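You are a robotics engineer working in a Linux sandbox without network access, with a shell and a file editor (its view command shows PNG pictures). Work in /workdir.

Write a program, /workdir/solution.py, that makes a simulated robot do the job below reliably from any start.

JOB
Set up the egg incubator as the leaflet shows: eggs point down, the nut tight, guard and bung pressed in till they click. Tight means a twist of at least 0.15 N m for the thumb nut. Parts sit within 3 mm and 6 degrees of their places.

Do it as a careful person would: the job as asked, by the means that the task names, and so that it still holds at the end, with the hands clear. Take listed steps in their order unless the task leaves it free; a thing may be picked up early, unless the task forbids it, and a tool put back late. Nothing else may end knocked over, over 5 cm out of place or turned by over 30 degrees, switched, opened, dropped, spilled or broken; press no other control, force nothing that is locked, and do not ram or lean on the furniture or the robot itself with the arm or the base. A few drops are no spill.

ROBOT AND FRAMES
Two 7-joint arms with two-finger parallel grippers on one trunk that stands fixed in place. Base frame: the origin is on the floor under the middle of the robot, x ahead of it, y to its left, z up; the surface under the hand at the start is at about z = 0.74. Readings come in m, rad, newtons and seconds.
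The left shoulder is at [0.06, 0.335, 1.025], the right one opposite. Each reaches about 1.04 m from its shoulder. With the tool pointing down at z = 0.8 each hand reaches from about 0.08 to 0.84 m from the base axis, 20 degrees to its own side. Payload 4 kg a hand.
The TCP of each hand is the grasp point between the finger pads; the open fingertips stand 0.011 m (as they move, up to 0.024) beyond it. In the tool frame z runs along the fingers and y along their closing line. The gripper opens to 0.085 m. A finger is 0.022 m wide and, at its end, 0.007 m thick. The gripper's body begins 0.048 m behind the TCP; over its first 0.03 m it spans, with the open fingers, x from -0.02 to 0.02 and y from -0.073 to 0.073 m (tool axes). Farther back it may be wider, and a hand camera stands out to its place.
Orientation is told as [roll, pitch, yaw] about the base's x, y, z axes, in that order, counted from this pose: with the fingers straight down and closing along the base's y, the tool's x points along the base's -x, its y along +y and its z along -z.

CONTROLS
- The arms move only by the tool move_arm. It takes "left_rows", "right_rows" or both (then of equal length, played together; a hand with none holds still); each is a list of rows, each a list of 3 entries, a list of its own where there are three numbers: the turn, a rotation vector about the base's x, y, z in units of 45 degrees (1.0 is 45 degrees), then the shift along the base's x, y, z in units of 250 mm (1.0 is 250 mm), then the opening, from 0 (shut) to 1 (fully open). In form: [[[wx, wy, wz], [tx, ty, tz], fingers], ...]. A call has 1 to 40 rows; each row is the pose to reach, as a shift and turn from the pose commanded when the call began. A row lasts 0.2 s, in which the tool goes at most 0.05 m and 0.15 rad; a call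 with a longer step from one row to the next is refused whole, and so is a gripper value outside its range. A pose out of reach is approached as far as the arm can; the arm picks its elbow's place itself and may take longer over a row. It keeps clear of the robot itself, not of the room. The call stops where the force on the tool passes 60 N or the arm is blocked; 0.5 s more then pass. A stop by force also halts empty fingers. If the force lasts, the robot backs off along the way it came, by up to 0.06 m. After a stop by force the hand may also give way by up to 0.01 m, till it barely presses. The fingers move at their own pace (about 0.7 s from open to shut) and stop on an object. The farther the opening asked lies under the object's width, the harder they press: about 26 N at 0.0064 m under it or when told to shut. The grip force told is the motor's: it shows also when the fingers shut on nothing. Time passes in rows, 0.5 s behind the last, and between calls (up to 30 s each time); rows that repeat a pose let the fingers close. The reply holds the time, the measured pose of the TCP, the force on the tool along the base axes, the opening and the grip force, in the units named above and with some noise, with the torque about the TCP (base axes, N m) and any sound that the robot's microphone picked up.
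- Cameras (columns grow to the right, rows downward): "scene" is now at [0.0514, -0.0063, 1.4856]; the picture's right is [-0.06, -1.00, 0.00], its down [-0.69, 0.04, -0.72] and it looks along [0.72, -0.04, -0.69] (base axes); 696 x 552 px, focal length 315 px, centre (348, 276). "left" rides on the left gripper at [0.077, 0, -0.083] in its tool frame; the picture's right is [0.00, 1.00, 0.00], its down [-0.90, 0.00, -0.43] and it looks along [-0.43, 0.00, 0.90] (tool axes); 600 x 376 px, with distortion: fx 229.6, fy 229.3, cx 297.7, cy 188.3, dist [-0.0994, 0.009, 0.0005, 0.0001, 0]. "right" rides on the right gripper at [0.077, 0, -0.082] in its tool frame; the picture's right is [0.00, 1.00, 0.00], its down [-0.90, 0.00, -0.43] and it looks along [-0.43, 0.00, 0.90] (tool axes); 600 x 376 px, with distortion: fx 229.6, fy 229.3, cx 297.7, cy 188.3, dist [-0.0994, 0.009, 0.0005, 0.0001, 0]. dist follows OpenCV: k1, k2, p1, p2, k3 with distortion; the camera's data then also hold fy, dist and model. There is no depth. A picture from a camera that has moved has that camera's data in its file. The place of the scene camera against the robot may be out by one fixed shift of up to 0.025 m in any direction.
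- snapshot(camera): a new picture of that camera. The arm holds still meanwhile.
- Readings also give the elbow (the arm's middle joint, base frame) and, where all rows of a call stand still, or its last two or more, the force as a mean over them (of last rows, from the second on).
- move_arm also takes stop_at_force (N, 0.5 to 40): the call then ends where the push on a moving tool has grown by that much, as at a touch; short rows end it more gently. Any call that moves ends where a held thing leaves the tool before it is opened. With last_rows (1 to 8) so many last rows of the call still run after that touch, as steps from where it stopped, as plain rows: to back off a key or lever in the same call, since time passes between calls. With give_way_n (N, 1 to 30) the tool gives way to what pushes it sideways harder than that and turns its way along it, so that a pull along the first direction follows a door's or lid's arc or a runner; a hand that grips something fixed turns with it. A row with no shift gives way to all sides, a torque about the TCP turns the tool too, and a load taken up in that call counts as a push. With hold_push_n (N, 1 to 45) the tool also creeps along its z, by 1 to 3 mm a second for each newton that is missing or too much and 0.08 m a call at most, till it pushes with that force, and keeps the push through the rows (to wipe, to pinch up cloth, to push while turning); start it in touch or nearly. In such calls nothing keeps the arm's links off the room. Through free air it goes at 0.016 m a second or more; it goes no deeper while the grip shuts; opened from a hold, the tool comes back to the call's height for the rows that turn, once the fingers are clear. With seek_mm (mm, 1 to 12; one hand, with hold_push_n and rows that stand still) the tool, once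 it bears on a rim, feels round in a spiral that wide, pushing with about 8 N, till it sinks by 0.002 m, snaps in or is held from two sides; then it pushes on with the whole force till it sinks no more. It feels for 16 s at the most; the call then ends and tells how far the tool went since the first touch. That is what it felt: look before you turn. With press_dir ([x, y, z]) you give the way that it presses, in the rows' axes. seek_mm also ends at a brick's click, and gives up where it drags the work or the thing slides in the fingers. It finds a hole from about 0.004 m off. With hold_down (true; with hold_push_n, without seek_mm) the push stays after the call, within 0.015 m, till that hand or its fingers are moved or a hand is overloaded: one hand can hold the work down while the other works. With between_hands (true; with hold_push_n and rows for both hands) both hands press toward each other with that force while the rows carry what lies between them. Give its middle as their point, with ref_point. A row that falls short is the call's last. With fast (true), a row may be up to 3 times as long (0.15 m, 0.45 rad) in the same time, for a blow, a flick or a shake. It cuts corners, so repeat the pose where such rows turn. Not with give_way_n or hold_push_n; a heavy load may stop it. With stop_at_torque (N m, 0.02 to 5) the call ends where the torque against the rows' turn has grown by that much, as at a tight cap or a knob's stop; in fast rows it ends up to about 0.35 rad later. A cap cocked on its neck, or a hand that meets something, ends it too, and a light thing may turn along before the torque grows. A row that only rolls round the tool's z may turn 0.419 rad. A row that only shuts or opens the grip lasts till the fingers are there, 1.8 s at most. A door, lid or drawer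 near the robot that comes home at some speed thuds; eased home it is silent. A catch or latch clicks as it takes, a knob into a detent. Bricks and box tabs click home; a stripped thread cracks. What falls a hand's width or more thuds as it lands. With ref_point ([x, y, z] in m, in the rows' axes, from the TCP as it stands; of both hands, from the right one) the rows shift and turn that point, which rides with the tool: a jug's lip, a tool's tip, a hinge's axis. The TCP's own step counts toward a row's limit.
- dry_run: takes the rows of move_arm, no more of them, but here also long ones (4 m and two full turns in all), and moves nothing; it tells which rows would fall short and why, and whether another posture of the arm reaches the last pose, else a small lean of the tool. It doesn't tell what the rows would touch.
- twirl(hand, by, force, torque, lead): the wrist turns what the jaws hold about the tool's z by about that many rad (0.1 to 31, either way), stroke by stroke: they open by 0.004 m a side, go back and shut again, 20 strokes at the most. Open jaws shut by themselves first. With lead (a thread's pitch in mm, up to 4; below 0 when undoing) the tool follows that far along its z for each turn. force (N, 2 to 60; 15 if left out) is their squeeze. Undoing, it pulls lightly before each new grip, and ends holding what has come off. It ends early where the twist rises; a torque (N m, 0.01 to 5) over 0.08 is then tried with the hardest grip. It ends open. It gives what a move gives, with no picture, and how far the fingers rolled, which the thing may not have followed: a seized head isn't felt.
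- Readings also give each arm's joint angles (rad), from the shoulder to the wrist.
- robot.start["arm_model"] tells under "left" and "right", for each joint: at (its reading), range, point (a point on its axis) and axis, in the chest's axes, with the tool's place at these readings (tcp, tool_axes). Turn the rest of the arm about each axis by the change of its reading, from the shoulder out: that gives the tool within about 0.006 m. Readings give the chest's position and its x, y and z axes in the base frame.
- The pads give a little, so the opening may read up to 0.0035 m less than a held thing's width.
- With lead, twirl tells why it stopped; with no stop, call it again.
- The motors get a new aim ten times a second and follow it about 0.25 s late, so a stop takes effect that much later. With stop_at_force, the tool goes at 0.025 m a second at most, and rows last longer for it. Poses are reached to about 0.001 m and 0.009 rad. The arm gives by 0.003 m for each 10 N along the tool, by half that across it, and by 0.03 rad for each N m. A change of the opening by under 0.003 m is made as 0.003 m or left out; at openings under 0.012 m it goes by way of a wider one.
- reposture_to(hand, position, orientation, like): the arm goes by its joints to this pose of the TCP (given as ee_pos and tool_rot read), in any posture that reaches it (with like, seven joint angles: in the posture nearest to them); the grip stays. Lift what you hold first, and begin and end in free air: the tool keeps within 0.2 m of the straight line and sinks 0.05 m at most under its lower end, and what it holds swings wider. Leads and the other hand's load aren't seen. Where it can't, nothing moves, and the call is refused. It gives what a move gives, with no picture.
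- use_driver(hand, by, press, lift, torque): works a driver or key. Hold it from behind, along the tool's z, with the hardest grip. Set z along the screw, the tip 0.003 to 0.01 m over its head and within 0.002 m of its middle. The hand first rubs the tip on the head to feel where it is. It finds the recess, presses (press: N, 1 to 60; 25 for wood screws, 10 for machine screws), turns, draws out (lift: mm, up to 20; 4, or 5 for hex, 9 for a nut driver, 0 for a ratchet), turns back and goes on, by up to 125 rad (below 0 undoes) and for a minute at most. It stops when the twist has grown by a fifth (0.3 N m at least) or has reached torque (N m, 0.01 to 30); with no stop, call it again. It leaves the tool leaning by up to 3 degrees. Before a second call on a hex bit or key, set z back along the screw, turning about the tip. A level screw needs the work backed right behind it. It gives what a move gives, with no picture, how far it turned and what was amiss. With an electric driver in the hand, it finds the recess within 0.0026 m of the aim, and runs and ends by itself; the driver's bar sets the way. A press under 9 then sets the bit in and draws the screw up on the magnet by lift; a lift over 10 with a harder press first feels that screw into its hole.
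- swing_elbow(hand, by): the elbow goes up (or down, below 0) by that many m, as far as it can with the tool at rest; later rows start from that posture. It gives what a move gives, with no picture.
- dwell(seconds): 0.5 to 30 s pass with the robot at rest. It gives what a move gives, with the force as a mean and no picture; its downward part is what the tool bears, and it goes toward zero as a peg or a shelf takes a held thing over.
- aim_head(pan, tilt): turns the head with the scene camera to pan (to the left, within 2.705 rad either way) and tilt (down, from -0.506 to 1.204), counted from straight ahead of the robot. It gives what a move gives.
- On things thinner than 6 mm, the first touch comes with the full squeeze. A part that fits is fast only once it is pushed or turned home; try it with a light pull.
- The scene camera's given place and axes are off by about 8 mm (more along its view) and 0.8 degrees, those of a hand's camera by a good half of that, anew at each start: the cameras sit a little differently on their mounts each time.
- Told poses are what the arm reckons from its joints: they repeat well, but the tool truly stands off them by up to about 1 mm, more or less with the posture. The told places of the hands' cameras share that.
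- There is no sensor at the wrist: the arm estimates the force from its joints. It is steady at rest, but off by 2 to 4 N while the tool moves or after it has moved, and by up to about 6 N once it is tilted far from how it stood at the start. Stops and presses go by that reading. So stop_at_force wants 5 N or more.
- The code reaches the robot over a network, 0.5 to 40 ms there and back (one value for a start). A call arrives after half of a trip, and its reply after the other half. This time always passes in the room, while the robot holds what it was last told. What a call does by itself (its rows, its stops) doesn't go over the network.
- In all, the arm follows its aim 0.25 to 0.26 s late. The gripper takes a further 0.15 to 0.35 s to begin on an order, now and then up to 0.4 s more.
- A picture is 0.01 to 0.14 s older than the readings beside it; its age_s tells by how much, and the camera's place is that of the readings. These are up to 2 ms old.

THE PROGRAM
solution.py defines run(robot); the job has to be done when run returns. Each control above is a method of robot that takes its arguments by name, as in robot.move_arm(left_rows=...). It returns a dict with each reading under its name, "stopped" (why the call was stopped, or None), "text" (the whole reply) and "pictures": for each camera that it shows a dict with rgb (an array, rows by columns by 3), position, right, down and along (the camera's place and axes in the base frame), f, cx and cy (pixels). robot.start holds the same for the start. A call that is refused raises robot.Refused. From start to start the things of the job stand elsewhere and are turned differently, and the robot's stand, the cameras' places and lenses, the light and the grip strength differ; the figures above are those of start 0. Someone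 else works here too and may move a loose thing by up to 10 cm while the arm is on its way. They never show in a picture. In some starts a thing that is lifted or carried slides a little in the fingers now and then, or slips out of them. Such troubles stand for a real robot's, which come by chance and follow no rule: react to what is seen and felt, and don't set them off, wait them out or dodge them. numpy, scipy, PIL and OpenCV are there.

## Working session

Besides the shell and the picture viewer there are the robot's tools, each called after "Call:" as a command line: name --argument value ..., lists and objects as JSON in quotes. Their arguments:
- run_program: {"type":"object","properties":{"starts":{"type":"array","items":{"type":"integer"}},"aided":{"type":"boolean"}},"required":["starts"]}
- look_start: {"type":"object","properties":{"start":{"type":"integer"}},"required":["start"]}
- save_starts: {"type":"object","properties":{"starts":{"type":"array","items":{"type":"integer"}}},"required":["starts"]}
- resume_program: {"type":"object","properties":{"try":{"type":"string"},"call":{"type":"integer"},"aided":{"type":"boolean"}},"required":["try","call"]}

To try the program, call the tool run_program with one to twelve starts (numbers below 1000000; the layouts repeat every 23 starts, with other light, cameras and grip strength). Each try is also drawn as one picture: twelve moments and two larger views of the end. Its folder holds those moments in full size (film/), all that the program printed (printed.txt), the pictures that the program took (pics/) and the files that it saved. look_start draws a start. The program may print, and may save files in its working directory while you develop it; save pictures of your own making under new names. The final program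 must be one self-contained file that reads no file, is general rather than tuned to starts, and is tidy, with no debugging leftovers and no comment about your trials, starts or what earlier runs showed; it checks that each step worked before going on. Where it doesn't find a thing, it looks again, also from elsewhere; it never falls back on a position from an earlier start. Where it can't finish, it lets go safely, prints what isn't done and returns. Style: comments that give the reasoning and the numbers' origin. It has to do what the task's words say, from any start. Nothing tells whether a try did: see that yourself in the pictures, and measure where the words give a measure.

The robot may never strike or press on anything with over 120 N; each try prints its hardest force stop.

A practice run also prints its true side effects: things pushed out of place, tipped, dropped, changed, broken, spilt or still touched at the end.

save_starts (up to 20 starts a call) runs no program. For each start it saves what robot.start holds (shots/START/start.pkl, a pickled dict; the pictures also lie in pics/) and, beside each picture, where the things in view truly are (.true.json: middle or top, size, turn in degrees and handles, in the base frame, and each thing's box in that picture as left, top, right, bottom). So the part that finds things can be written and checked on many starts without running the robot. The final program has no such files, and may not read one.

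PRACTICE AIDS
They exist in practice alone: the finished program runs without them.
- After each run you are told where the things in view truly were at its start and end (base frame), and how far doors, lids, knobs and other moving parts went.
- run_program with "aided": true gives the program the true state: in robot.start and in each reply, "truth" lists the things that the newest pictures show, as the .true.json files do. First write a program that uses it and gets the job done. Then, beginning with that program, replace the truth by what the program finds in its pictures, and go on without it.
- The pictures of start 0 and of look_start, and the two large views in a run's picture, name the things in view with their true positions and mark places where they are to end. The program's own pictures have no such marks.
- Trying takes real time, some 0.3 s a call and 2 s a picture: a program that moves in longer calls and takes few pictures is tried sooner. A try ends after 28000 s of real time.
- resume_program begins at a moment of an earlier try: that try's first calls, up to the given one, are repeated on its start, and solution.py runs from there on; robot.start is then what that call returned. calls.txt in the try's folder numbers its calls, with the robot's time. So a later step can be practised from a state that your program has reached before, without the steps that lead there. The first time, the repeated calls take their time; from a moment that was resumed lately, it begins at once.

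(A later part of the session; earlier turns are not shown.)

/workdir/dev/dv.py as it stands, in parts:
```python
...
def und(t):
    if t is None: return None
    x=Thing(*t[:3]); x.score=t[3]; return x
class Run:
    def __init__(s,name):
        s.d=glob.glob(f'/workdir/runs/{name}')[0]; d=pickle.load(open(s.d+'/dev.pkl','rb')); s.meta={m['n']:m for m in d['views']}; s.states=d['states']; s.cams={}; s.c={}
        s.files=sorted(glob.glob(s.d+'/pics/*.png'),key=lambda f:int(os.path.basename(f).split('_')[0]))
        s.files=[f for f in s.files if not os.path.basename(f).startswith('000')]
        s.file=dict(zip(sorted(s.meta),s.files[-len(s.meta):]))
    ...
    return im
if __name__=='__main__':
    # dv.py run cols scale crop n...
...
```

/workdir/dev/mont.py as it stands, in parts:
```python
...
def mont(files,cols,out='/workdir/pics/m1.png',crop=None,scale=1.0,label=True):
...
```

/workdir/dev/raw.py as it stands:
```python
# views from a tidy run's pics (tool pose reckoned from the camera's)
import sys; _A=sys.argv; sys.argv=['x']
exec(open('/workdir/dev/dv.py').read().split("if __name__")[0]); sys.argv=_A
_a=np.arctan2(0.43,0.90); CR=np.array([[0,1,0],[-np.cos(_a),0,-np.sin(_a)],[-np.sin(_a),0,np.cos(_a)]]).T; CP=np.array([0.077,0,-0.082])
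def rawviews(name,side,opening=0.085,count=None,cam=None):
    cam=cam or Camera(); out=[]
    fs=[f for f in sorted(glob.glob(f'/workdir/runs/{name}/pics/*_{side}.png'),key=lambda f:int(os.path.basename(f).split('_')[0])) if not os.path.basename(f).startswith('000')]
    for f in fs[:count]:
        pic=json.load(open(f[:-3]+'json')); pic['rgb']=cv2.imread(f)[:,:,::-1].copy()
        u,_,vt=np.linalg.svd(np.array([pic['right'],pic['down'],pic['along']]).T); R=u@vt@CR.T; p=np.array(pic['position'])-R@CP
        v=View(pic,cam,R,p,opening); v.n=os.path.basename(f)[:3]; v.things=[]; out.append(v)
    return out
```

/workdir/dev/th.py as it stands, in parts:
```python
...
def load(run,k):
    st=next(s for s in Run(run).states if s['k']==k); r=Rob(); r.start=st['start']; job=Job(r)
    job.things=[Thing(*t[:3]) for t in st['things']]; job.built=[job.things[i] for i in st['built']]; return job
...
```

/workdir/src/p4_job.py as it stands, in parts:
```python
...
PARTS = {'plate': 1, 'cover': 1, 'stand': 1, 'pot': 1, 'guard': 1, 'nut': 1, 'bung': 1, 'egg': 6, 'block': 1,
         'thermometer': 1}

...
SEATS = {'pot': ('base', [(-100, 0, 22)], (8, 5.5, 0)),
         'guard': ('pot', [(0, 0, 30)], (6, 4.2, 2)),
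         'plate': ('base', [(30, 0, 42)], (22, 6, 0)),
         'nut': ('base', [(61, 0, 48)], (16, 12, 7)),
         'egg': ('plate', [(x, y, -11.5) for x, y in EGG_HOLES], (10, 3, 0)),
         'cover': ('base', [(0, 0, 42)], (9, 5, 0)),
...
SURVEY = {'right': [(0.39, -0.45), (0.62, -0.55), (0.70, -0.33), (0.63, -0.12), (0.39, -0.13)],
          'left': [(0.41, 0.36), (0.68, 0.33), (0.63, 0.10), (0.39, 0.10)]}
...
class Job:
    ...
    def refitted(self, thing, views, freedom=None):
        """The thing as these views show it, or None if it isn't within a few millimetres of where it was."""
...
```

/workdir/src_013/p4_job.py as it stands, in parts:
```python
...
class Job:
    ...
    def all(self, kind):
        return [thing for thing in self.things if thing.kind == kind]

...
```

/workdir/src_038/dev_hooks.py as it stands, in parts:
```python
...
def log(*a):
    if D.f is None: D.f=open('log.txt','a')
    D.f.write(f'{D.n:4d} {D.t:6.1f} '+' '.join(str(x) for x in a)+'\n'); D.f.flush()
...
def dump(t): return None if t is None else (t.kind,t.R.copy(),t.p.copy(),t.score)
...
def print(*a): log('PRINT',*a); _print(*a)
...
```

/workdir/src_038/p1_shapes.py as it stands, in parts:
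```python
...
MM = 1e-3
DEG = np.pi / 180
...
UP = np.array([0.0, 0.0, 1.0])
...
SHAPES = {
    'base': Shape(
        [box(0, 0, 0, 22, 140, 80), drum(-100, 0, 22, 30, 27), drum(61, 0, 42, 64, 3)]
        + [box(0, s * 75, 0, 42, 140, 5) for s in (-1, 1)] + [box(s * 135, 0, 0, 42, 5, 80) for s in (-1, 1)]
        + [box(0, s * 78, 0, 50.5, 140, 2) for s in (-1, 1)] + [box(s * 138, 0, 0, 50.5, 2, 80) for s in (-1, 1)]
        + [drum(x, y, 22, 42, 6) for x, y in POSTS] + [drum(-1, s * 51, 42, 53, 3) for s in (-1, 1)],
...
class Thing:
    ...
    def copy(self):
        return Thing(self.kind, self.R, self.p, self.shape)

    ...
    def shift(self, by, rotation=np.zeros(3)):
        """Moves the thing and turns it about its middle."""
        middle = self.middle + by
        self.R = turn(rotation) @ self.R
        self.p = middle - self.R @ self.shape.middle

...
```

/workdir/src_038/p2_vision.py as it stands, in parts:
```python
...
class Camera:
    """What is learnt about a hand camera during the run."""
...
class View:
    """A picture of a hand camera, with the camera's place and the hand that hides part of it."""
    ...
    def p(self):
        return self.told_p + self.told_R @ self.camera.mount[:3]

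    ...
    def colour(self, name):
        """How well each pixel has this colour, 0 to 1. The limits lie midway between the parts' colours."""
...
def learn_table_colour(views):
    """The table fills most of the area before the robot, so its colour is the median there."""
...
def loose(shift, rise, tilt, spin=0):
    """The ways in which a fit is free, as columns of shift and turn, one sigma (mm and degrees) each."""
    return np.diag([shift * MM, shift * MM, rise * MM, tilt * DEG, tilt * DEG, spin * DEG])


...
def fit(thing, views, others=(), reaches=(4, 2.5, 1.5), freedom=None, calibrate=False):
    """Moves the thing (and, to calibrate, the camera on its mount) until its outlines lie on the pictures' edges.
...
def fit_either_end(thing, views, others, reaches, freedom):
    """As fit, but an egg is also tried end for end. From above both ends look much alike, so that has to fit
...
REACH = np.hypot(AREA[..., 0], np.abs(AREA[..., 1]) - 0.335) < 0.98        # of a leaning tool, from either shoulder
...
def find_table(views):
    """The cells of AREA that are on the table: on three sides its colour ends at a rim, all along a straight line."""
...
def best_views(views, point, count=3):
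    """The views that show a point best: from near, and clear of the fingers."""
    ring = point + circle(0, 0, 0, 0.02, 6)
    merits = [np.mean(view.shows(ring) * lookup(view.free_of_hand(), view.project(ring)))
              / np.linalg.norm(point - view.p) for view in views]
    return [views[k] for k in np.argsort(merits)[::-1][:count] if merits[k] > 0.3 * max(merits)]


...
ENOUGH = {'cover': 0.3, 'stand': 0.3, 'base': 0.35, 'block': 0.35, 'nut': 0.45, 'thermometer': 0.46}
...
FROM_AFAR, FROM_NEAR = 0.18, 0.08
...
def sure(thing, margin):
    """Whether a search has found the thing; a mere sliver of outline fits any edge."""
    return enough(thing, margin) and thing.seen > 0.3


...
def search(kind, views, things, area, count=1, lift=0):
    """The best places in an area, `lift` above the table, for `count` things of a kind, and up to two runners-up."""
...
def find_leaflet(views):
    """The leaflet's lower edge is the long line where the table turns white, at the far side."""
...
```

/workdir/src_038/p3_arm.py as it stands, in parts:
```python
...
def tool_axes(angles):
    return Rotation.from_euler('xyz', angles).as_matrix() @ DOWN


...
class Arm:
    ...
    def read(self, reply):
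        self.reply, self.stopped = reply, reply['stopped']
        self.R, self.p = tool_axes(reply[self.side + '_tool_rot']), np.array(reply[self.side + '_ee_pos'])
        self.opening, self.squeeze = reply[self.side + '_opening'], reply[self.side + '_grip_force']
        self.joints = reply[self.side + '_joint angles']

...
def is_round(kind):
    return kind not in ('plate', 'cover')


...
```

Call:
save_starts --starts '[600,601,602,603,604,605,606,607,608,609,610,611,612,613,614,615,616,617,618,619]'

```text
shots/600: start.pkl, pics/000_scene.true.json, pics/000_right.true.json, pics/000_left.true.json
shots/601: start.pkl, pics/000_scene.true.json, pics/000_right.true.json, pics/000_left.true.json
shots/602: start.pkl, pics/000_scene.true.json, pics/000_right.true.json, pics/000_left.true.json
shots/603: start.pkl, pics/000_scene.true.json, pics/000_right.true.json, pics/000_left.true.json
shots/604: start.pkl, pics/000_scene.true.json, pics/000_right.true.json, pics/000_left.true.json
shots/605: start.pkl, pics/000_scene.true.json, pics/000_right.true.json, pics/000_left.true.json
shots/606: start.pkl, pics/000_scene.true.json, pics/000_right.true.json, pics/000_left.true.json
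shots/607: start.pkl, pics/000_scene.true.json, pics/000_right.true.json, pics/000_left.true.json
shots/608: start.pkl, pics/000_scene.true.json, pics/000_right.true.json, pics/000_left.true.json
shots/609: start.pkl, pics/000_scene.true.json, pics/000_right.true.json, pics/000_left.true.json
shots/610: start.pkl, pics/000_scene.true.json, pics/000_right.true.json, pics/000_left.true.json
shots/611: start.pkl, pics/000_scene.true.json, pics/000_right.true.json, pics/000_left.true.json
shots/612: start.pkl, pics/000_scene.true.json, pics/000_right.true.json, pics/000_left.true.json
shots/613: start.pkl, pics/000_scene.true.json, pics/000_right.true.json, pics/000_left.true.json
shots/614: start.pkl, pics/000_scene.true.json, pics/000_right.true.json, pics/000_left.true.json
shots/615: start.pkl, pics/000_scene.true.json, pics/000_right.true.json, pics/000_left.true.json
shots/616: start.pkl, pics/000_scene.true.json, pics/000_right.true.json, pics/000_left.true.json
shots/617: start.pkl, pics/000_scene.true.json, pics/000_right.true.json, pics/000_left.true.json
shots/618: start.pkl, pics/000_scene.true.json, pics/000_right.true.json, pics/000_left.true.json
shots/619: start.pkl, pics/000_scene.true.json, pics/000_right.true.json, pics/000_left.true.json
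```

Call:
save_starts --starts '[620,621,622,623,624,625,626,627,628,629,630,631,632,633,634,635,636,637,638,639]'

```text
shots/620: start.pkl, pics/000_scene.true.json, pics/000_right.true.json, pics/000_left.true.json
shots/621: start.pkl, pics/000_scene.true.json, pics/000_right.true.json, pics/000_left.true.json
shots/622: start.pkl, pics/000_scene.true.json, pics/000_right.true.json, pics/000_left.true.json
shots/623: start.pkl, pics/000_scene.true.json, pics/000_right.true.json, pics/000_left.true.json
shots/624: start.pkl, pics/000_scene.true.json, pics/000_right.true.json, pics/000_left.true.json
shots/625: start.pkl, pics/000_scene.true.json, pics/000_right.true.json, pics/000_left.true.json
shots/626: start.pkl, pics/000_scene.true.json, pics/000_right.true.json, pics/000_left.true.json
shots/627: start.pkl, pics/000_scene.true.json, pics/000_right.true.json, pics/000_left.true.json
shots/628: start.pkl, pics/000_scene.true.json, pics/000_right.true.json, pics/000_left.true.json
shots/629: start.pkl, pics/000_scene.true.json, pics/000_right.true.json, pics/000_left.true.json
shots/630: start.pkl, pics/000_scene.true.json, pics/000_right.true.json, pics/000_left.true.json
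shots/631: start.pkl, pics/000_scene.true.json, pics/000_right.true.json, pics/000_left.true.json
shots/632: start.pkl, pics/000_scene.true.json, pics/000_right.true.json, pics/000_left.true.json
shots/633: start.pkl, pics/000_scene.true.json, pics/000_right.true.json, pics/000_left.true.json
shots/634: start.pkl, pics/000_scene.true.json, pics/000_right.true.json, pics/000_left.true.json
shots/635: start.pkl, pics/000_scene.true.json, pics/000_right.true.json, pics/000_left.true.json
shots/636: start.pkl, pics/000_scene.true.json, pics/000_right.true.json, pics/000_left.true.json
shots/637: start.pkl, pics/000_scene.true.json, pics/000_right.true.json, pics/000_left.true.json
shots/638: start.pkl, pics/000_scene.true.json, pics/000_right.true.json, pics/000_left.true.json
shots/639: start.pkl, pics/000_scene.true.json, pics/000_right.true.json, pics/000_left.true.json
```

Call:
save_starts --starts '[640,641,642,643,644,645,646,647,648,649,650,651,652,653,654,655,656,657,658,659]'

```text
shots/640: start.pkl, pics/000_scene.true.json, pics/000_right.true.json, pics/000_left.true.json
shots/641: start.pkl, pics/000_scene.true.json, pics/000_right.true.json, pics/000_left.true.json
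shots/642: start.pkl, pics/000_scene.true.json, pics/000_right.true.json, pics/000_left.true.json
shots/643: start.pkl, pics/000_scene.true.json, pics/000_right.true.json, pics/000_left.true.json
shots/644: start.pkl, pics/000_scene.true.json, pics/000_right.true.json, pics/000_left.true.json
shots/645: start.pkl, pics/000_scene.true.json, pics/000_right.true.json, pics/000_left.true.json
shots/646: start.pkl, pics/000_scene.true.json, pics/000_right.true.json, pics/000_left.true.json
shots/647: start.pkl, pics/000_scene.true.json, pics/000_right.true.json, pics/000_left.true.json
shots/648: start.pkl, pics/000_scene.true.json, pics/000_right.true.json, pics/000_left.true.json
shots/649: start.pkl, pics/000_scene.true.json, pics/000_right.true.json, pics/000_left.true.json
shots/650: start.pkl, pics/000_scene.true.json, pics/000_right.true.json, pics/000_left.true.json
shots/651: start.pkl, pics/000_scene.true.json, pics/000_right.true.json, pics/000_left.true.json
shots/652: start.pkl, pics/000_scene.true.json, pics/000_right.true.json, pics/000_left.true.json
shots/653: start.pkl, pics/000_scene.true.json, pics/000_right.true.json, pics/000_left.true.json
shots/654: start.pkl, pics/000_scene.true.json, pics/000_right.true.json, pics/000_left.true.json
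shots/655: start.pkl, pics/000_scene.true.json, pics/000_right.true.json, pics/000_left.true.json
shots/656: start.pkl, pics/000_scene.true.json, pics/000_right.true.json, pics/000_left.true.json
shots/657: start.pkl, pics/000_scene.true.json, pics/000_right.true.json, pics/000_left.true.json
shots/658: start.pkl, pics/000_scene.true.json, pics/000_right.true.json, pics/000_left.true.json
shots/659: start.pkl, pics/000_scene.true.json, pics/000_right.true.json, pics/000_left.true.json
```

Call:
save_starts --starts '[660,661,662,663,664,665,666,667,668,669,670,671,672,673,674,675,676,677,678,679]'

```text
shots/660: start.pkl, pics/000_scene.true.json, pics/000_right.true.json, pics/000_left.true.json
shots/661: start.pkl, pics/000_scene.true.json, pics/000_right.true.json, pics/000_left.true.json
shots/662: start.pkl, pics/000_scene.true.json, pics/000_right.true.json, pics/000_left.true.json
shots/663: start.pkl, pics/000_scene.true.json, pics/000_right.true.json, pics/000_left.true.json
shots/664: start.pkl, pics/000_scene.true.json, pics/000_right.true.json, pics/000_left.true.json
shots/665: start.pkl, pics/000_scene.true.json, pics/000_right.true.json, pics/000_left.true.json
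shots/666: start.pkl, pics/000_scene.true.json, pics/000_right.true.json, pics/000_left.true.json
shots/667: start.pkl, pics/000_scene.true.json, pics/000_right.true.json, pics/000_left.true.json
shots/668: start.pkl, pics/000_scene.true.json, pics/000_right.true.json, pics/000_left.true.json
shots/669: start.pkl, pics/000_scene.true.json, pics/000_right.true.json, pics/000_left.true.json
shots/670: start.pkl, pics/000_scene.true.json, pics/000_right.true.json, pics/000_left.true.json
shots/671: start.pkl, pics/000_scene.true.json, pics/000_right.true.json, pics/000_left.true.json
shots/672: start.pkl, pics/000_scene.true.json, pics/000_right.true.json, pics/000_left.true.json
shots/673: start.pkl, pics/000_scene.true.json, pics/000_right.true.json, pics/000_left.true.json
shots/674: start.pkl, pics/000_scene.true.json, pics/000_right.true.json, pics/000_left.true.json
shots/675: start.pkl, pics/000_scene.true.json, pics/000_right.true.json, pics/000_left.true.json
shots/676: start.pkl, pics/000_scene.true.json, pics/000_right.true.json, pics/000_left.true.json
shots/677: start.pkl, pics/000_scene.true.json, pics/000_right.true.json, pics/000_left.true.json
shots/678: start.pkl, pics/000_scene.true.json, pics/000_right.true.json, pics/000_left.true.json
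shots/679: start.pkl, pics/000_scene.true.json, pics/000_right.true.json, pics/000_left.true.json
```

Call:
save_starts --starts '[680,681,682,683,684,685,686,687,688,689,690,691,692,693,694,695,696,697,698,699]'

```text
shots/680: start.pkl, pics/000_scene.true.json, pics/000_right.true.json, pics/000_left.true.json
shots/681: start.pkl, pics/000_scene.true.json, pics/000_right.true.json, pics/000_left.true.json
shots/682: start.pkl, pics/000_scene.true.json, pics/000_right.true.json, pics/000_left.true.json
shots/683: start.pkl, pics/000_scene.true.json, pics/000_right.true.json, pics/000_left.true.json
shots/684: start.pkl, pics/000_scene.true.json, pics/000_right.true.json, pics/000_left.true.json
shots/685: start.pkl, pics/000_scene.true.json, pics/000_right.true.json, pics/000_left.true.json
shots/686: start.pkl, pics/000_scene.true.json, pics/000_right.true.json, pics/000_left.true.json
shots/687: start.pkl, pics/000_scene.true.json, pics/000_right.true.json, pics/000_left.true.json
shots/688: start.pkl, pics/000_scene.true.json, pics/000_right.true.json, pics/000_left.true.json
shots/689: start.pkl, pics/000_scene.true.json, pics/000_right.true.json, pics/000_left.true.json
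shots/690: start.pkl, pics/000_scene.true.json, pics/000_right.true.json, pics/000_left.true.json
shots/691: start.pkl, pics/000_scene.true.json, pics/000_right.true.json, pics/000_left.true.json
shots/692: start.pkl, pics/000_scene.true.json, pics/000_right.true.json, pics/000_left.true.json
shots/693: start.pkl, pics/000_scene.true.json, pics/000_right.true.json, pics/000_left.true.json
shots/694: start.pkl, pics/000_scene.true.json, pics/000_right.true.json, pics/000_left.true.json
shots/695: start.pkl, pics/000_scene.true.json, pics/000_right.true.json, pics/000_left.true.json
shots/696: start.pkl, pics/000_scene.true.json, pics/000_right.true.json, pics/000_left.true.json
shots/697: start.pkl, pics/000_scene.true.json, pics/000_right.true.json, pics/000_left.true.json
shots/698: start.pkl, pics/000_scene.true.json, pics/000_right.true.json, pics/000_left.true.json
shots/699: start.pkl, pics/000_scene.true.json, pics/000_right.true.json, pics/000_left.true.json
```

```bash
cd /workdir && cat > dev/light.py <<'E'
exec(open('/workdir/dev/raw.py').read())
rows={}
for f in glob.glob('/workdir/shots/*/start.pkl'):
    s=int(f.split('/')[3]); st=pickle.load(open(f,'rb'))
    for side in('right','left'):
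        v=View(st['pictures'][side],Camera(),tool_axes(st[side+'_tool_rot']),np.array(st[side+'_ee_pos']),0.085); learn_table_colour([v])
        g=v.rgb[...,1].astype(np.float32); m=cv2.erode((v.colour('table')>.9).astype(np.uint8),np.ones((7,7)))>0
        noise=1.48*np.median(np.abs(g-cv2.GaussianBlur(g,(0,0),1.5))[m])
        # sharpness at the fingers' edge: steepest slope over the step it belongs to
        gr=np.hypot(*np.gradient(cv2.GaussianBlur(g,(0,0),.5))); step=cv2.dilate(g,np.ones((9,9)))-cv2.erode(g,np.ones((9,9))); k=step>0.8*np.exp(v.camera.table_colour[2])
        sharp=np.percentile((gr/step)[k],92)
        dark=np.median(g[350:370,250:350])
        rows[s,side]=np.r_[v.camera.table_colour[:2],np.exp(v.camera.table_colour[2]),noise,sharp,dark]
pickle.dump(rows,open('/tmp/light.pkl','wb'))
K=list(rows); X=np.array(list(rows.values())); X=np.c_[X,X[:,2]*np.exp(X[:,0]),X[:,3]/X[:,2]*100,X[:,1]-X[:,0]]
for i,n in enumerate(['a','b','G','noise','sharp','dark','R','noise%','b-a']):
    o=np.argsort(X[:,i]); print(n,np.round(np.percentile(X[:,i],[0,1,5,50,95,99,100]),2),'low',[f'{K[k][0]}{K[k][1][0]}' for k in o[:5]],'high',[f'{K[k][0]}{K[k][1][0]}' for k in o[::-1][:7]])
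print(rows[2306,'right'].round(2),rows[2306,'left'].round(2),rows[18,'right'].round(2))
E
python3 dev/light.py
```

```text
a [0.09 0.15 0.18 0.24 0.29 0.31 0.35] low ['609r', '615l', '565r', '644r', '555l'] high ['662l', '560l', '680l', '570r', '16l', '503l', '622l']
b [-0.28 -0.27 -0.25 -0.19 -0.12 -0.1  -0.07] low ['680l', '610l', '649l', '32r', '604l'] high ['523l', '609r', '689r', '523r', '572r', '565r', '687r']
G [ 66.19  73.11  76.86  95.59 119.3  126.68 144.13] low ['39l', '649l', '500l', '1l', '656l'] high ['515r', '632r', '2306r', '22r', '666r', '561r', '696r']
noise [0.66 0.71 0.76 1.17 2.14 2.26 2.32] low ['504l', '514r', '582l', '619l', '7l'] high ['697r', '539l', '32l', '673r', '588l', '625r', '547l']
sharp [0.26 0.27 0.28 0.32 0.34 0.35 0.36] low ['601l', '592l', '39r', '509l', '533r'] high ['696r', '683r', '641r', '600r', '523r', '643r', '636r']
dark [ 18.    21.    24.    36.   165.07 201.26 229.  ] low ['656l', '606r', '512l', '649l', '578l'] high ['678r', '516r', '503l', '550r', '666r', '624r', '504r']
R [ 80.77  93.    97.33 120.   150.42 159.32 176.3 ] low ['39l', '500l', '656l', '649l', '1l'] high ['515r', '696r', '632r', '2306r', '666r', '670r', '679r']
noise% [0.67 0.71 0.76 1.23 2.28 2.6  2.77] low ['682r', '529r', '635r', '643l', '557r'] high ['539l', '608l', '650r', '601l', '580r', '521l', '513r']
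b-a [-0.6  -0.56 -0.53 -0.42 -0.31 -0.26 -0.16] low ['680l', '560l', '662l', '33r', '622l'] high ['609r', '615l', '523l', '565r', '555l', '687r', '689r']
[  0.23  -0.17 128.74   1.72   0.29  51.  ] [ 0.31 -0.24 83.4   1.09  0.32 27.  ] [  0.26  -0.19 109.61   0.88   0.34  38.  ]
```

```bash
cd /workdir && cat dev/surv.py; echo ------; cat dev/refits.py; nproc; free -g | head -2
```

```text
exec(open('dev/dv.py').read().split("if __name__")[0])
from multiprocessing import Pool
cv2.setNumThreads(1)
def one(name):
    r=Run(name)
    L=open(r.d+'/log.txt').read().split('\n'); n1=[int(l.split()[0]) for l in L if 'calib left' in l]
    if not n1: return name+' -'
    views=[r(n) for n in sorted(r.meta) if n<=n1[0]]
    T={}
    for v in views:
        for x in v.truth: T[tuple(x['centre'])]=x
    T=list(T.values())
    tab=find_table(views); i,j=np.nonzero(tab); area=REACH&tab
    out=f'{name} x{AREA[i.min(),0,0]:.2f} y{AREA[0,j.min(),1]:.2f}..{AREA[0,j.max(),1]:.2f} '
    things=[und(r.states[1]['things'][0])]+find_leaflet(views); t0=time.process_time()
    for kind,count in PARTS.items():
        f=search(kind,views,things,area,count); ok=[t for t in f if sure(t,FROM_AFAR*(kind in SEATS))][:count]; things+=ok
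        def good(t):
            c=[np.linalg.norm(x['centre']-t.at(0,0,_H[kind])) for x in T if _NAME.get(x['name'])==kind]
            return bool(c) and min(c)<0.008
        g=[t.score for t in f if good(t)]; b=[t.score for t in f if not good(t)]
        if len(ok)<count or not all(map(good,ok)) or min([t.seen for t in ok]+[1])<0.4 or (b and max(b)>ENOUGH.get(kind,.42)): out+=f'| {kind} {np.round(g,2)} seen {np.round([t.seen for t in f],2)} bad {np.round(b,2)} '+('!!' if not all(map(good,ok)) else '')
    return out+f' {time.process_time()-t0:.0f}s'
names=sorted(os.path.basename(p) for g in sys.argv[1:] for p in glob.glob('runs/'+g) if os.path.exists(p+'/dev.pkl'))
names=[n for n in names if n not in('014_start9','015_start10')]
with Pool(2) as p:
    for o in p.imap(one,names): print(o,flush=True)
------
# refits.py srcdir kind globs: replay the logged single/multi view refits of a kind
import sys,re
SRC=sys.argv[1]
exec(open('dev/dv.py').read().split("if __name__")[0].replace("/workdir/src/{n}","/workdir/"+SRC+"/{n}"))
kind=sys.argv[2]
from multiprocessing import Pool
cv2.setNumThreads(1)
def one(name):
    r=Run(name); out=[]
    for l in open(r.d+'/log.txt'):
        m=re.search(r'refit \[(\d+)\] (LOST )?'+kind,l)
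        if not m: continue
        v=r(int(m.group(1))); ts=[t for t in v.things if t.kind==kind]
        T=[x for x in v.truth if _NAME.get(x['name'])==kind]
        if not ts or not T: continue
        t=min(ts,key=lambda t:np.linalg.norm(t.middle-v.tp)); x=min(T,key=lambda x:np.linalg.norm(x['centre']-t.middle))
        if np.linalg.norm(x['centre']-t.at(0,0,_H[kind]))>0.007: continue
        if t.p[2]<0.77 and 1<t.tilt<2 and kind!='egg':
            rest=min(RESTS[kind],key=lambda a:abs(a[0]-x['tilt'])); t2=resting(kind,t.middle[:2],np.arctan2(t.R[1,2],t.R[0,2]),rest); t.R,t.p=t2.R,t2.p
        j=Job.__new__(Job); j.things=v.things
        ENOUGH[kind]=0
        q=j.refitted(t,[v])
        if q is None: out.append((name,v.n,x['tilt'],0,9,9,9)); continue
        out.append((name,v.n,x['tilt'],q.score,*((q.at(0,0,_H[kind])-x['centre'])*1e3)))
    return out
names=sorted(os.path.basename(p) for g in sys.argv[3:] for p in glob.glob('runs/'+g) if os.path.exists(p+'/dev.pkl'))
names=[n for n in names if n not in('014_start9','015_start10')]
with Pool(2) as p: R=sum(p.map(one,names),[])
for lo,hi in ((0,20),(20,160),(160,181)):
    a=np.array([x[3:] for x in R if lo<=x[2]<hi])
    if len(a): print(SRC,kind,lo,len(a),'score pct',np.percentile(a[:,0],[0,5,25,50]).round(2),'rms',np.sqrt((a[:,1:]**2).mean(0)).round(2),'max',np.abs(a[:,1:]).max(0).round(1),[(x[0],x[1],round(x[3],2)) for x in R if lo<=x[2]<hi and x[3]<0.55][:12])
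2
               total        used        free      shared  buff/cache   available
Mem:               3           0           2           0           0           3
```

```bash
cd /workdir && cat > dev/expo.py <<'E'
# expo.py SRC mode parts globs : replay recorded runs under another exposure.  mode: G<level>[n<noise>][b<blur>] or orig; parts: s(urvey) r(efits)
import sys,re
A=sys.argv[1:]; SRC,MODE,WHAT=A[:3]
exec(open('/workdir/dev/dv.py').read().split("if __name__")[0].replace("/workdir/src/{n}","/workdir/"+SRC+"/{n}"))
from multiprocessing import Pool
cv2.setNumThreads(1)
opt={k:float(v) for k,v in re.findall(r'([Gnb])([\d.]+)',MODE)}
class Lit(Run):
    def __init__(s,name):
        super().__init__(name); s.gain={}; s.rng=np.random.default_rng(0)
        for side in('right','left'):
            ns=[n for n in sorted(s.meta) if s.meta[n]['side']==side]
            s.gain[side]=opt['G']/np.exp(s.meta[ns[-1]]['cam']['table_colour'][2]) if 'G' in opt else 1
            learn_table_colour([s(n) for n in ns[:len(SURVEY[side])]])
    def __call__(s,n):
        if n in s.c: return s.c[n]
        v=super().__call__(n); x=v.rgb*np.float32(s.gain[s.meta[n]['side']])
        if 'b' in opt: x=cv2.GaussianBlur(np.minimum(x,255),(0,0),opt['b'])
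        if 'n' in opt: x=np.minimum(x,255)+s.rng.normal(0,opt['n'],x.shape)
        v.rgb=np.clip(x.round(),0,255).astype(np.uint8); return v
def one(name):
    r=Lit(name); L=open(r.d+'/log.txt').read().split('\n'); out=[]
    if len(r.states)<2: return out
    T=[und(t) for t in r.states[1]['things']]
    if 's' in WHAT:
        for side in('right','left'):
            ns=[n for n in sorted(r.meta) if r.meta[n]['side']==side]; k=len(SURVEY[side])
            views=[r(n) for n in ns[:k]]; close=[r(n) for n in ns[k:k+3]]; cam=views[0].camera; m0=cam.mount; cam.mount=np.zeros(6); cam.calibrated=False
            f=search('base',close,[],REACH)[:1]+search('base',views,[],REACH)[:1]; b=f[0]
            s=fit(b,close+best_views(views,b.middle,2),reaches=(14,10,6,4,2.5,1.5),calibrate=True)
            out.append(('calib',name,side,s,np.linalg.norm(b.p-T[0].p)/MM,np.abs(cam.mount-m0)[:3].max()/MM)); cam.mount=m0; cam.calibrated=True
            b=T[0].copy(); b.shift(np.zeros(3),UP*np.pi); cam.mount=np.zeros(6)
            out.append(('calibflip',name,side,fit(b,close+best_views(views,b.middle,2),reaches=(14,10,6,4,2.5,1.5),calibrate=True),0,0)); cam.mount=m0
        n1=[int(l.split()[0]) for l in L if 'calib left' in l][0]; views=[r(n) for n in sorted(r.meta) if n<=n1]
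        area=REACH&find_table(views); lf=find_leaflet(views); things=[T[0]]+lf
        out.append(('leaflet',name,0,area.sum()/np.unpackbits(r.states[1]['area']).sum(),np.linalg.norm(lf[0].p-T[1].p)/MM if lf else 99,0))
        for kind,count in PARTS.items():
            f=search(kind,views,things,area,count); ok=[t for t in f if sure(t,FROM_AFAR*(kind in SEATS))][:count]; things+=ok
            for t in [t for t in T if t.kind==kind]:
                m=[x for x in f if np.linalg.norm(x.middle-t.middle)<15*MM]
                out.append(('s_'+kind,name,0,m[0].score if m else 0,np.linalg.norm(m[0].middle-t.middle)/MM if m else 0,abs(m[0].tilt-t.tilt)/DEG if m else 0))
            for x in f:
                if all(np.linalg.norm(x.middle-t.middle)>15*MM for t in T if t.kind==kind) and x.seen>.3: out.append(('false_'+kind,name,0,x.score,0,0))
    if 'r' in WHAT:
        ENOUGH.update({k:0 for k in SHAPES}); looks=[]
        for l in L:
            if ' look ' in l: looks.append(int(l.split()[0]))
            m=re.search(r'refit \[([\d, ]+)\] (\w+):([\d.]+)\(([-\d.,]+)\)',l); i=re.search(r'inspect ()(\w+):([\d.]+)\(([-\d.,]+)\)',l)
            if not (m or i): continue
            ns=eval('['+m.group(1)+']') if m else looks[-2:] if i.group(2)!='nut' else looks[-1:]; m=m or i
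            kind=m.group(2); p=np.array(eval(m.group(4)))*MM; views=[r(n) for n in ns]; ts=[t for t in views[-1].things if t.kind==kind]
            if not ts or float(m.group(3))==0: continue
            t=min(ts,key=lambda t:np.linalg.norm(t.p-p)); j=Job.__new__(Job); j.things=views[-1].things
            if i:
                q=t.copy(); fit_either_end(q,views,[x for x in j.things if x is not t],(6,4,2.5,1.5),loose(3,2,5 if kind=='egg' else 1,0 if is_round(kind) else 2)); tag='i_'
            elif (t.p[2]>.76 and kind not in('egg','thermometer')) or kind=='base': q=j.refitted(t,views,loose(.7,.3,0,0 if is_round(kind) else .25)); tag='h_'
            else: q=j.refitted(t,views); tag='t_'
            if q is not None and q.seen<.1: continue
            out.append((tag+kind,name,ns[-1],q.score if q else 0,np.linalg.norm((q.p-p)[:2])/MM if q else 0,q.tilt/DEG if i else 0))
            for n in list(r.c):
                if n<ns[0]-30: del r.c[n]
    return out
if __name__=='__main__':
    names=sorted(os.path.basename(p) for g in A[3:] for p in glob.glob('/workdir/runs/'+g) if os.path.exists(p+'/dev.pkl'))
    with Pool(2,maxtasksperchild=1) as p: R=sum(p.map(one,names,1),[])
    pickle.dump(R,open(f'/tmp/expo_{SRC}_{MODE}_{WHAT}.pkl','wb')); print(SRC,MODE,len(names),'runs')
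    for key in sorted({x[0] for x in R}):
        a=np.array([x[3:] for x in R if x[0]==key]); kind=key.split('_')[-1]; th=ENOUGH.get(kind,.42)+(FROM_AFAR*(kind in SEATS) if key[0] in 'sf' else 0)
        if key.startswith('calib'): th=.65
        if key.startswith('false') or key=='calibflip': print(f'{key:15s} n{len(a):3d} max {a[:,0].max():.2f} over {th:.2f}: {(a[:,0]>th).sum()}'); continue
        print(f'{key:15s} n{len(a):3d} score',*[f'{x:.2f}' for x in np.percentile(a[:,0],[0,10,50])],f'under {th:.2f}: {(a[:,0]<th).sum():2d}  d {np.median(a[:,1]):.1f} {a[:,1].max():.1f}  x {a[:,2].max():.1f}')
E
time python3 dev/expo.py src_038 G155 sr '035*'
```

```text
src_038 G155 6 runs
calib           n 12 score 0.52 0.62 0.74 under 0.65:  3  d 0.5 1.2  x 2.7
calibflip       n 12 max 0.48 over 0.65: 0
false_block     n 14 max 0.31 over 0.35: 0
false_cover     n  1 max 0.05 over 0.48: 0
false_egg       n 20 max 0.28 over 0.60: 0
false_guard     n  3 max 0.14 over 0.60: 0
false_stand     n 17 max 0.16 over 0.30: 0
false_thermometer n  4 max 0.40 over 0.64: 0
h_base          n 68 score 0.42 0.55 0.70 under 0.35:  0  d 0.6 2.4  x 0.0
h_bung          n  6 score 0.77 0.78 0.82 under 0.42:  0  d 0.2 0.3  x 0.0
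h_cover         n 37 score 0.46 0.52 0.62 under 0.30:  0  d 0.1 0.4  x 0.0
h_guard         n  6 score 0.49 0.56 0.73 under 0.42:  0  d 0.2 0.4  x 0.0
h_nut           n  6 score 0.81 0.82 0.86 under 0.45:  0  d 0.1 0.1  x 0.0
h_plate         n118 score 0.51 0.62 0.75 under 0.42:  0  d 0.1 0.4  x 0.0
h_pot           n 12 score 0.44 0.51 0.76 under 0.42:  0  d 0.1 0.1  x 0.0
i_bung          n  6 score 0.66 0.69 0.74 under 0.42:  0  d 0.0 0.1  x 1.0
i_cover         n  6 score 0.63 0.63 0.65 under 0.30:  0  d 0.1 0.1  x 0.3
i_egg           n 37 score 0.26 0.57 0.71 under 0.42:  2  d 0.3 4.2  x 6.1
i_guard         n  6 score 0.65 0.65 0.72 under 0.42:  0  d 0.4 0.7  x 0.9
i_nut           n 12 score 0.75 0.85 0.89 under 0.45:  0  d 0.2 0.7  x 0.8
i_plate         n  6 score 0.67 0.67 0.70 under 0.42:  0  d 0.2 0.2  x 0.7
i_pot           n  6 score 0.56 0.61 0.80 under 0.42:  0  d 0.1 0.2  x 1.2
i_thermometer   n  6 score 0.51 0.52 0.56 under 0.46:  0  d 0.1 0.4  x 0.5
leaflet         n  6 score 0.97 0.98 0.99 under 0.42:  0  d 0.0 0.0  x 0.0
s_block         n  6 score 0.00 0.00 0.00 under 0.35:  4  d 0.0 0.2  x 0.0
s_bung          n  6 score 0.66 0.73 0.82 under 0.60:  0  d 0.0 0.2  x 0.0
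s_cover         n  6 score 0.59 0.64 0.76 under 0.48:  0  d 0.1 0.4  x 0.0
s_egg           n 36 score 0.00 0.00 0.53 under 0.60: 22  d 0.1 14.3  x 102.0
s_guard         n  6 score 0.64 0.64 0.69 under 0.60:  0  d 0.1 0.3  x 0.0
s_nut           n  6 score 0.82 0.82 0.84 under 0.63:  0  d 0.0 0.0  x 0.0
s_plate         n  6 score 0.68 0.68 0.71 under 0.60:  0  d 0.0 0.0  x 0.0
s_pot           n  6 score 0.68 0.73 0.81 under 0.60:  0  d 0.0 0.2  x 0.0
s_stand         n  6 score 0.00 0.00 0.00 under 0.30:  5  d 0.0 0.4  x 0.0
s_thermometer   n  6 score 0.66 0.68 0.74 under 0.64:  0  d 0.7 1.4  x 0.0
t_block         n  1 score 0.88 0.88 0.88 under 0.35:  0  d 0.0 0.0  x 0.0
t_bung          n 18 score 0.72 0.74 0.81 under 0.42:  0  d 0.2 0.6  x 0.0
t_cover         n 21 score 0.48 0.50 0.64 under 0.30:  0  d 0.1 0.3  x 0.0
t_egg           n118 score 0.41 0.58 0.72 under 0.42:  1  d 0.2 1.2  x 0.0
t_guard         n 18 score 0.45 0.56 0.78 under 0.42:  0  d 0.4 0.9  x 0.0
t_nut           n 18 score 0.70 0.76 0.84 under 0.45:  0  d 0.1 0.6  x 0.0
t_plate         n 19 score 0.64 0.66 0.72 under 0.42:  0  d 0.1 0.3  x 0.0
t_pot           n 18 score 0.21 0.41 0.81 under 0.42:  2  d 0.3 1.0  x 0.0
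t_stand         n  1 score 0.60 0.60 0.60 under 0.30:  0  d 0.2 0.2  x 0.0
t_thermometer   n 30 score 0.61 0.63 0.75 under 0.46:  0  d 0.2 7.0  x 0.0
real	2m3.224s
user	3m53.344s
sys	0m2.606s
```

```bash
cd /workdir && python3 dev/expo.py src_038 orig sr '035*' | cut -c1-80 > /tmp/o1.txt;  python3 dev/expo.py src_038 G62n3 sr '035*' | cut -c16-80 > /tmp/o2.txt; paste /tmp/o1.txt /tmp/o2.txt | sed 's/score //g; s/under //g'; cat > /tmp/c.py <<'E'
import sys; sys.argv=['x','src_038','G155','s']
exec(open('/workdir/dev/expo.py').read().split("if __name__=='__main__':\n    names")[0])
r=Lit('035_start135'); ns=[n for n in sorted(r.meta)]
ims=[]
for n in (ns[1],ns[2]):
    v=r(n); ims+= [v.rgb[...,::-1].copy(), (np.dstack([v.colour('wood'),v.colour('yellow'),v.colour('shell')])*255).astype(np.uint8)]
mont(ims,2)
E
python3 /tmp/c.py
```

```text
src_038 orig 6 runs	 runs
calib           n 12 0.80 0.83 0.89 0.65:  0  d 0.1 1.2  x 0.0	 n 12 0.76 0.80 0.87 0.65:  0  d 0.1 1.2  x 0.2
calibflip       n 12 max 0.53 over 0.65: 0	 n 12 max 0.53 over 0.65: 0
false_egg       n  4 max 0.26 over 0.60: 0	 n  1 max 0.32 over 0.60: 0
false_stand     n  1 max 0.16 over 0.30: 0	 n  1 max 0.16 over 0.30: 0
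false_thermometer n  6 max 0.24 over 0.64: 0	er n  7 max 0.46 over 0.64: 0
h_base          n 68 0.53 0.68 0.81 0.35:  0  d 0.0 0.1  x 0.0	 n 68 0.47 0.63 0.77 0.35:  0  d 0.1 0.4  x 0.0
h_bung          n  6 0.75 0.75 0.78 0.42:  0  d 0.1 0.3  x 0.0	 n  6 0.76 0.77 0.79 0.42:  0  d 0.1 0.2  x 0.0
h_cover         n 37 0.54 0.57 0.70 0.30:  0  d 0.0 0.1  x 0.0	 n 37 0.51 0.55 0.65 0.30:  0  d 0.1 0.8  x 0.0
h_guard         n  6 0.87 0.87 0.89 0.42:  0  d 0.1 0.1  x 0.0	 n  6 0.88 0.88 0.90 0.42:  0  d 0.1 0.1  x 0.0
h_nut           n  6 0.80 0.82 0.86 0.45:  0  d 0.1 0.1  x 0.0	 n  6 0.78 0.80 0.83 0.45:  0  d 0.1 0.1  x 0.0
h_plate         n118 0.59 0.70 0.77 0.42:  0  d 0.0 0.1  x 0.0	 n118 0.54 0.66 0.73 0.42:  0  d 0.1 0.4  x 0.0
h_pot           n 12 0.57 0.59 0.75 0.42:  0  d 0.0 0.1  x 0.0	 n 12 0.57 0.58 0.74 0.42:  0  d 0.0 0.1  x 0.0
i_bung          n  6 0.72 0.73 0.74 0.42:  0  d 0.0 0.1  x 0.9	 n  6 0.67 0.69 0.73 0.42:  0  d 0.1 0.1  x 0.8
i_cover         n  6 0.63 0.64 0.66 0.30:  0  d 0.0 0.1  x 0.3	 n  6 0.61 0.61 0.64 0.30:  0  d 0.1 0.2  x 0.4
i_egg           n 37 0.72 0.79 0.89 0.42:  0  d 0.1 1.2  x 3.7	 n 37 0.64 0.69 0.81 0.42:  0  d 0.4 4.0  x 5.8
i_guard         n  6 0.72 0.73 0.81 0.42:  0  d 0.1 0.1  x 0.7	 n  6 0.73 0.73 0.80 0.42:  0  d 0.0 0.1  x 0.6
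i_nut           n 12 0.75 0.85 0.89 0.45:  0  d 0.1 0.7  x 0.8	 n 12 0.79 0.81 0.88 0.45:  0  d 0.3 0.7  x 0.8
i_plate         n  6 0.67 0.69 0.73 0.42:  0  d 0.0 0.1  x 0.6	 n  6 0.68 0.69 0.72 0.42:  0  d 0.1 0.1  x 0.5
i_pot           n  6 0.70 0.74 0.79 0.42:  0  d 0.1 0.1  x 1.2	 n  6 0.67 0.72 0.78 0.42:  0  d 0.1 0.2  x 1.2
i_thermometer   n  6 0.54 0.60 0.67 0.46:  0  d 0.0 0.1  x 0.4	 n  6 0.64 0.64 0.68 0.46:  0  d 0.3 0.5  x 0.9
leaflet         n  6 1.00 1.00 1.00 0.42:  0  d 0.0 0.0  x 0.0	 n  6 0.98 0.99 1.00 0.42:  0  d 0.0 0.0  x 0.0
s_block         n  6 0.84 0.85 0.87 0.35:  0  d 0.0 0.0  x 0.0	 n  6 0.84 0.85 0.87 0.35:  0  d 0.0 0.0  x 0.0
s_bung          n  6 0.69 0.75 0.81 0.60:  0  d 0.0 0.0  x 0.0	 n  6 0.64 0.71 0.78 0.60:  0  d 0.1 0.1  x 0.0
s_cover         n  6 0.69 0.71 0.77 0.48:  0  d 0.0 0.0  x 0.0	 n  6 0.67 0.68 0.72 0.48:  0  d 0.1 0.2  x 0.0
s_egg           n 36 0.64 0.75 0.82 0.60:  0  d 0.0 0.0  x 0.0	 n 36 0.66 0.74 0.80 0.60:  0  d 0.1 1.3  x 0.0
s_guard         n  6 0.79 0.81 0.88 0.60:  0  d 0.0 0.0  x 0.0	 n  6 0.79 0.81 0.88 0.60:  0  d 0.0 0.0  x 0.0
s_nut           n  6 0.82 0.82 0.84 0.63:  0  d 0.0 0.0  x 0.0	 n  6 0.79 0.81 0.83 0.63:  0  d 0.0 0.1  x 0.0
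s_plate         n  6 0.68 0.68 0.71 0.60:  0  d 0.0 0.0  x 0.0	 n  6 0.68 0.69 0.71 0.60:  0  d 0.1 0.2  x 0.0
s_pot           n  6 0.82 0.83 0.85 0.60:  0  d 0.0 0.0  x 0.0	 n  6 0.78 0.79 0.83 0.60:  0  d 0.0 0.0  x 0.0
s_stand         n  6 0.59 0.59 0.67 0.30:  0  d 0.0 0.0  x 0.0	 n  6 0.59 0.59 0.67 0.30:  0  d 0.0 0.0  x 0.0
s_thermometer   n  6 0.66 0.68 0.73 0.64:  0  d 0.7 1.4  x 0.0	 n  6 0.72 0.73 0.77 0.64:  0  d 0.5 1.4  x 0.0
t_block         n  1 0.88 0.88 0.88 0.35:  0  d 0.0 0.0  x 0.0	 n  1 0.87 0.87 0.87 0.35:  0  d 0.1 0.1  x 0.0
t_bung          n 18 0.71 0.73 0.81 0.42:  0  d 0.2 0.6  x 0.0	 n 18 0.66 0.71 0.79 0.42:  0  d 0.2 0.6  x 0.0
t_cover         n 21 0.48 0.56 0.66 0.30:  0  d 0.1 0.3  x 0.0	 n 21 0.48 0.55 0.63 0.30:  0  d 0.1 0.3  x 0.0
t_egg           n118 0.41 0.72 0.87 0.42:  1  d 0.1 1.0  x 0.0	 n118 0.48 0.73 0.81 0.42:  0  d 0.2 1.2  x 0.0
t_guard         n 18 0.68 0.76 0.86 0.42:  0  d 0.4 0.8  x 0.0	 n 18 0.66 0.76 0.87 0.42:  0  d 0.4 0.9  x 0.0
t_nut           n 18 0.70 0.75 0.84 0.45:  0  d 0.1 0.6  x 0.0	 n 18 0.76 0.79 0.84 0.45:  0  d 0.1 0.6  x 0.0
t_plate         n 19 0.63 0.67 0.75 0.42:  0  d 0.1 0.3  x 0.0	 n 19 0.66 0.68 0.73 0.42:  0  d 0.1 0.3  x 0.0
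t_pot           n 18 0.78 0.82 0.85 0.42:  0  d 0.1 1.0  x 0.0	 n 18 0.72 0.78 0.82 0.42:  0  d 0.1 1.0  x 0.0
t_stand         n  1 0.73 0.73 0.73 0.30:  0  d 0.1 0.1  x 0.0	 n  1 0.72 0.72 0.72 0.30:  0  d 0.1 0.1  x 0.0
t_thermometer   n 30 0.60 0.62 0.72 0.46:  0  d 0.1 7.0  x 0.0	 n 30 0.47 0.65 0.74 0.46:  0  d 0.1 6.3  x 0.0
```

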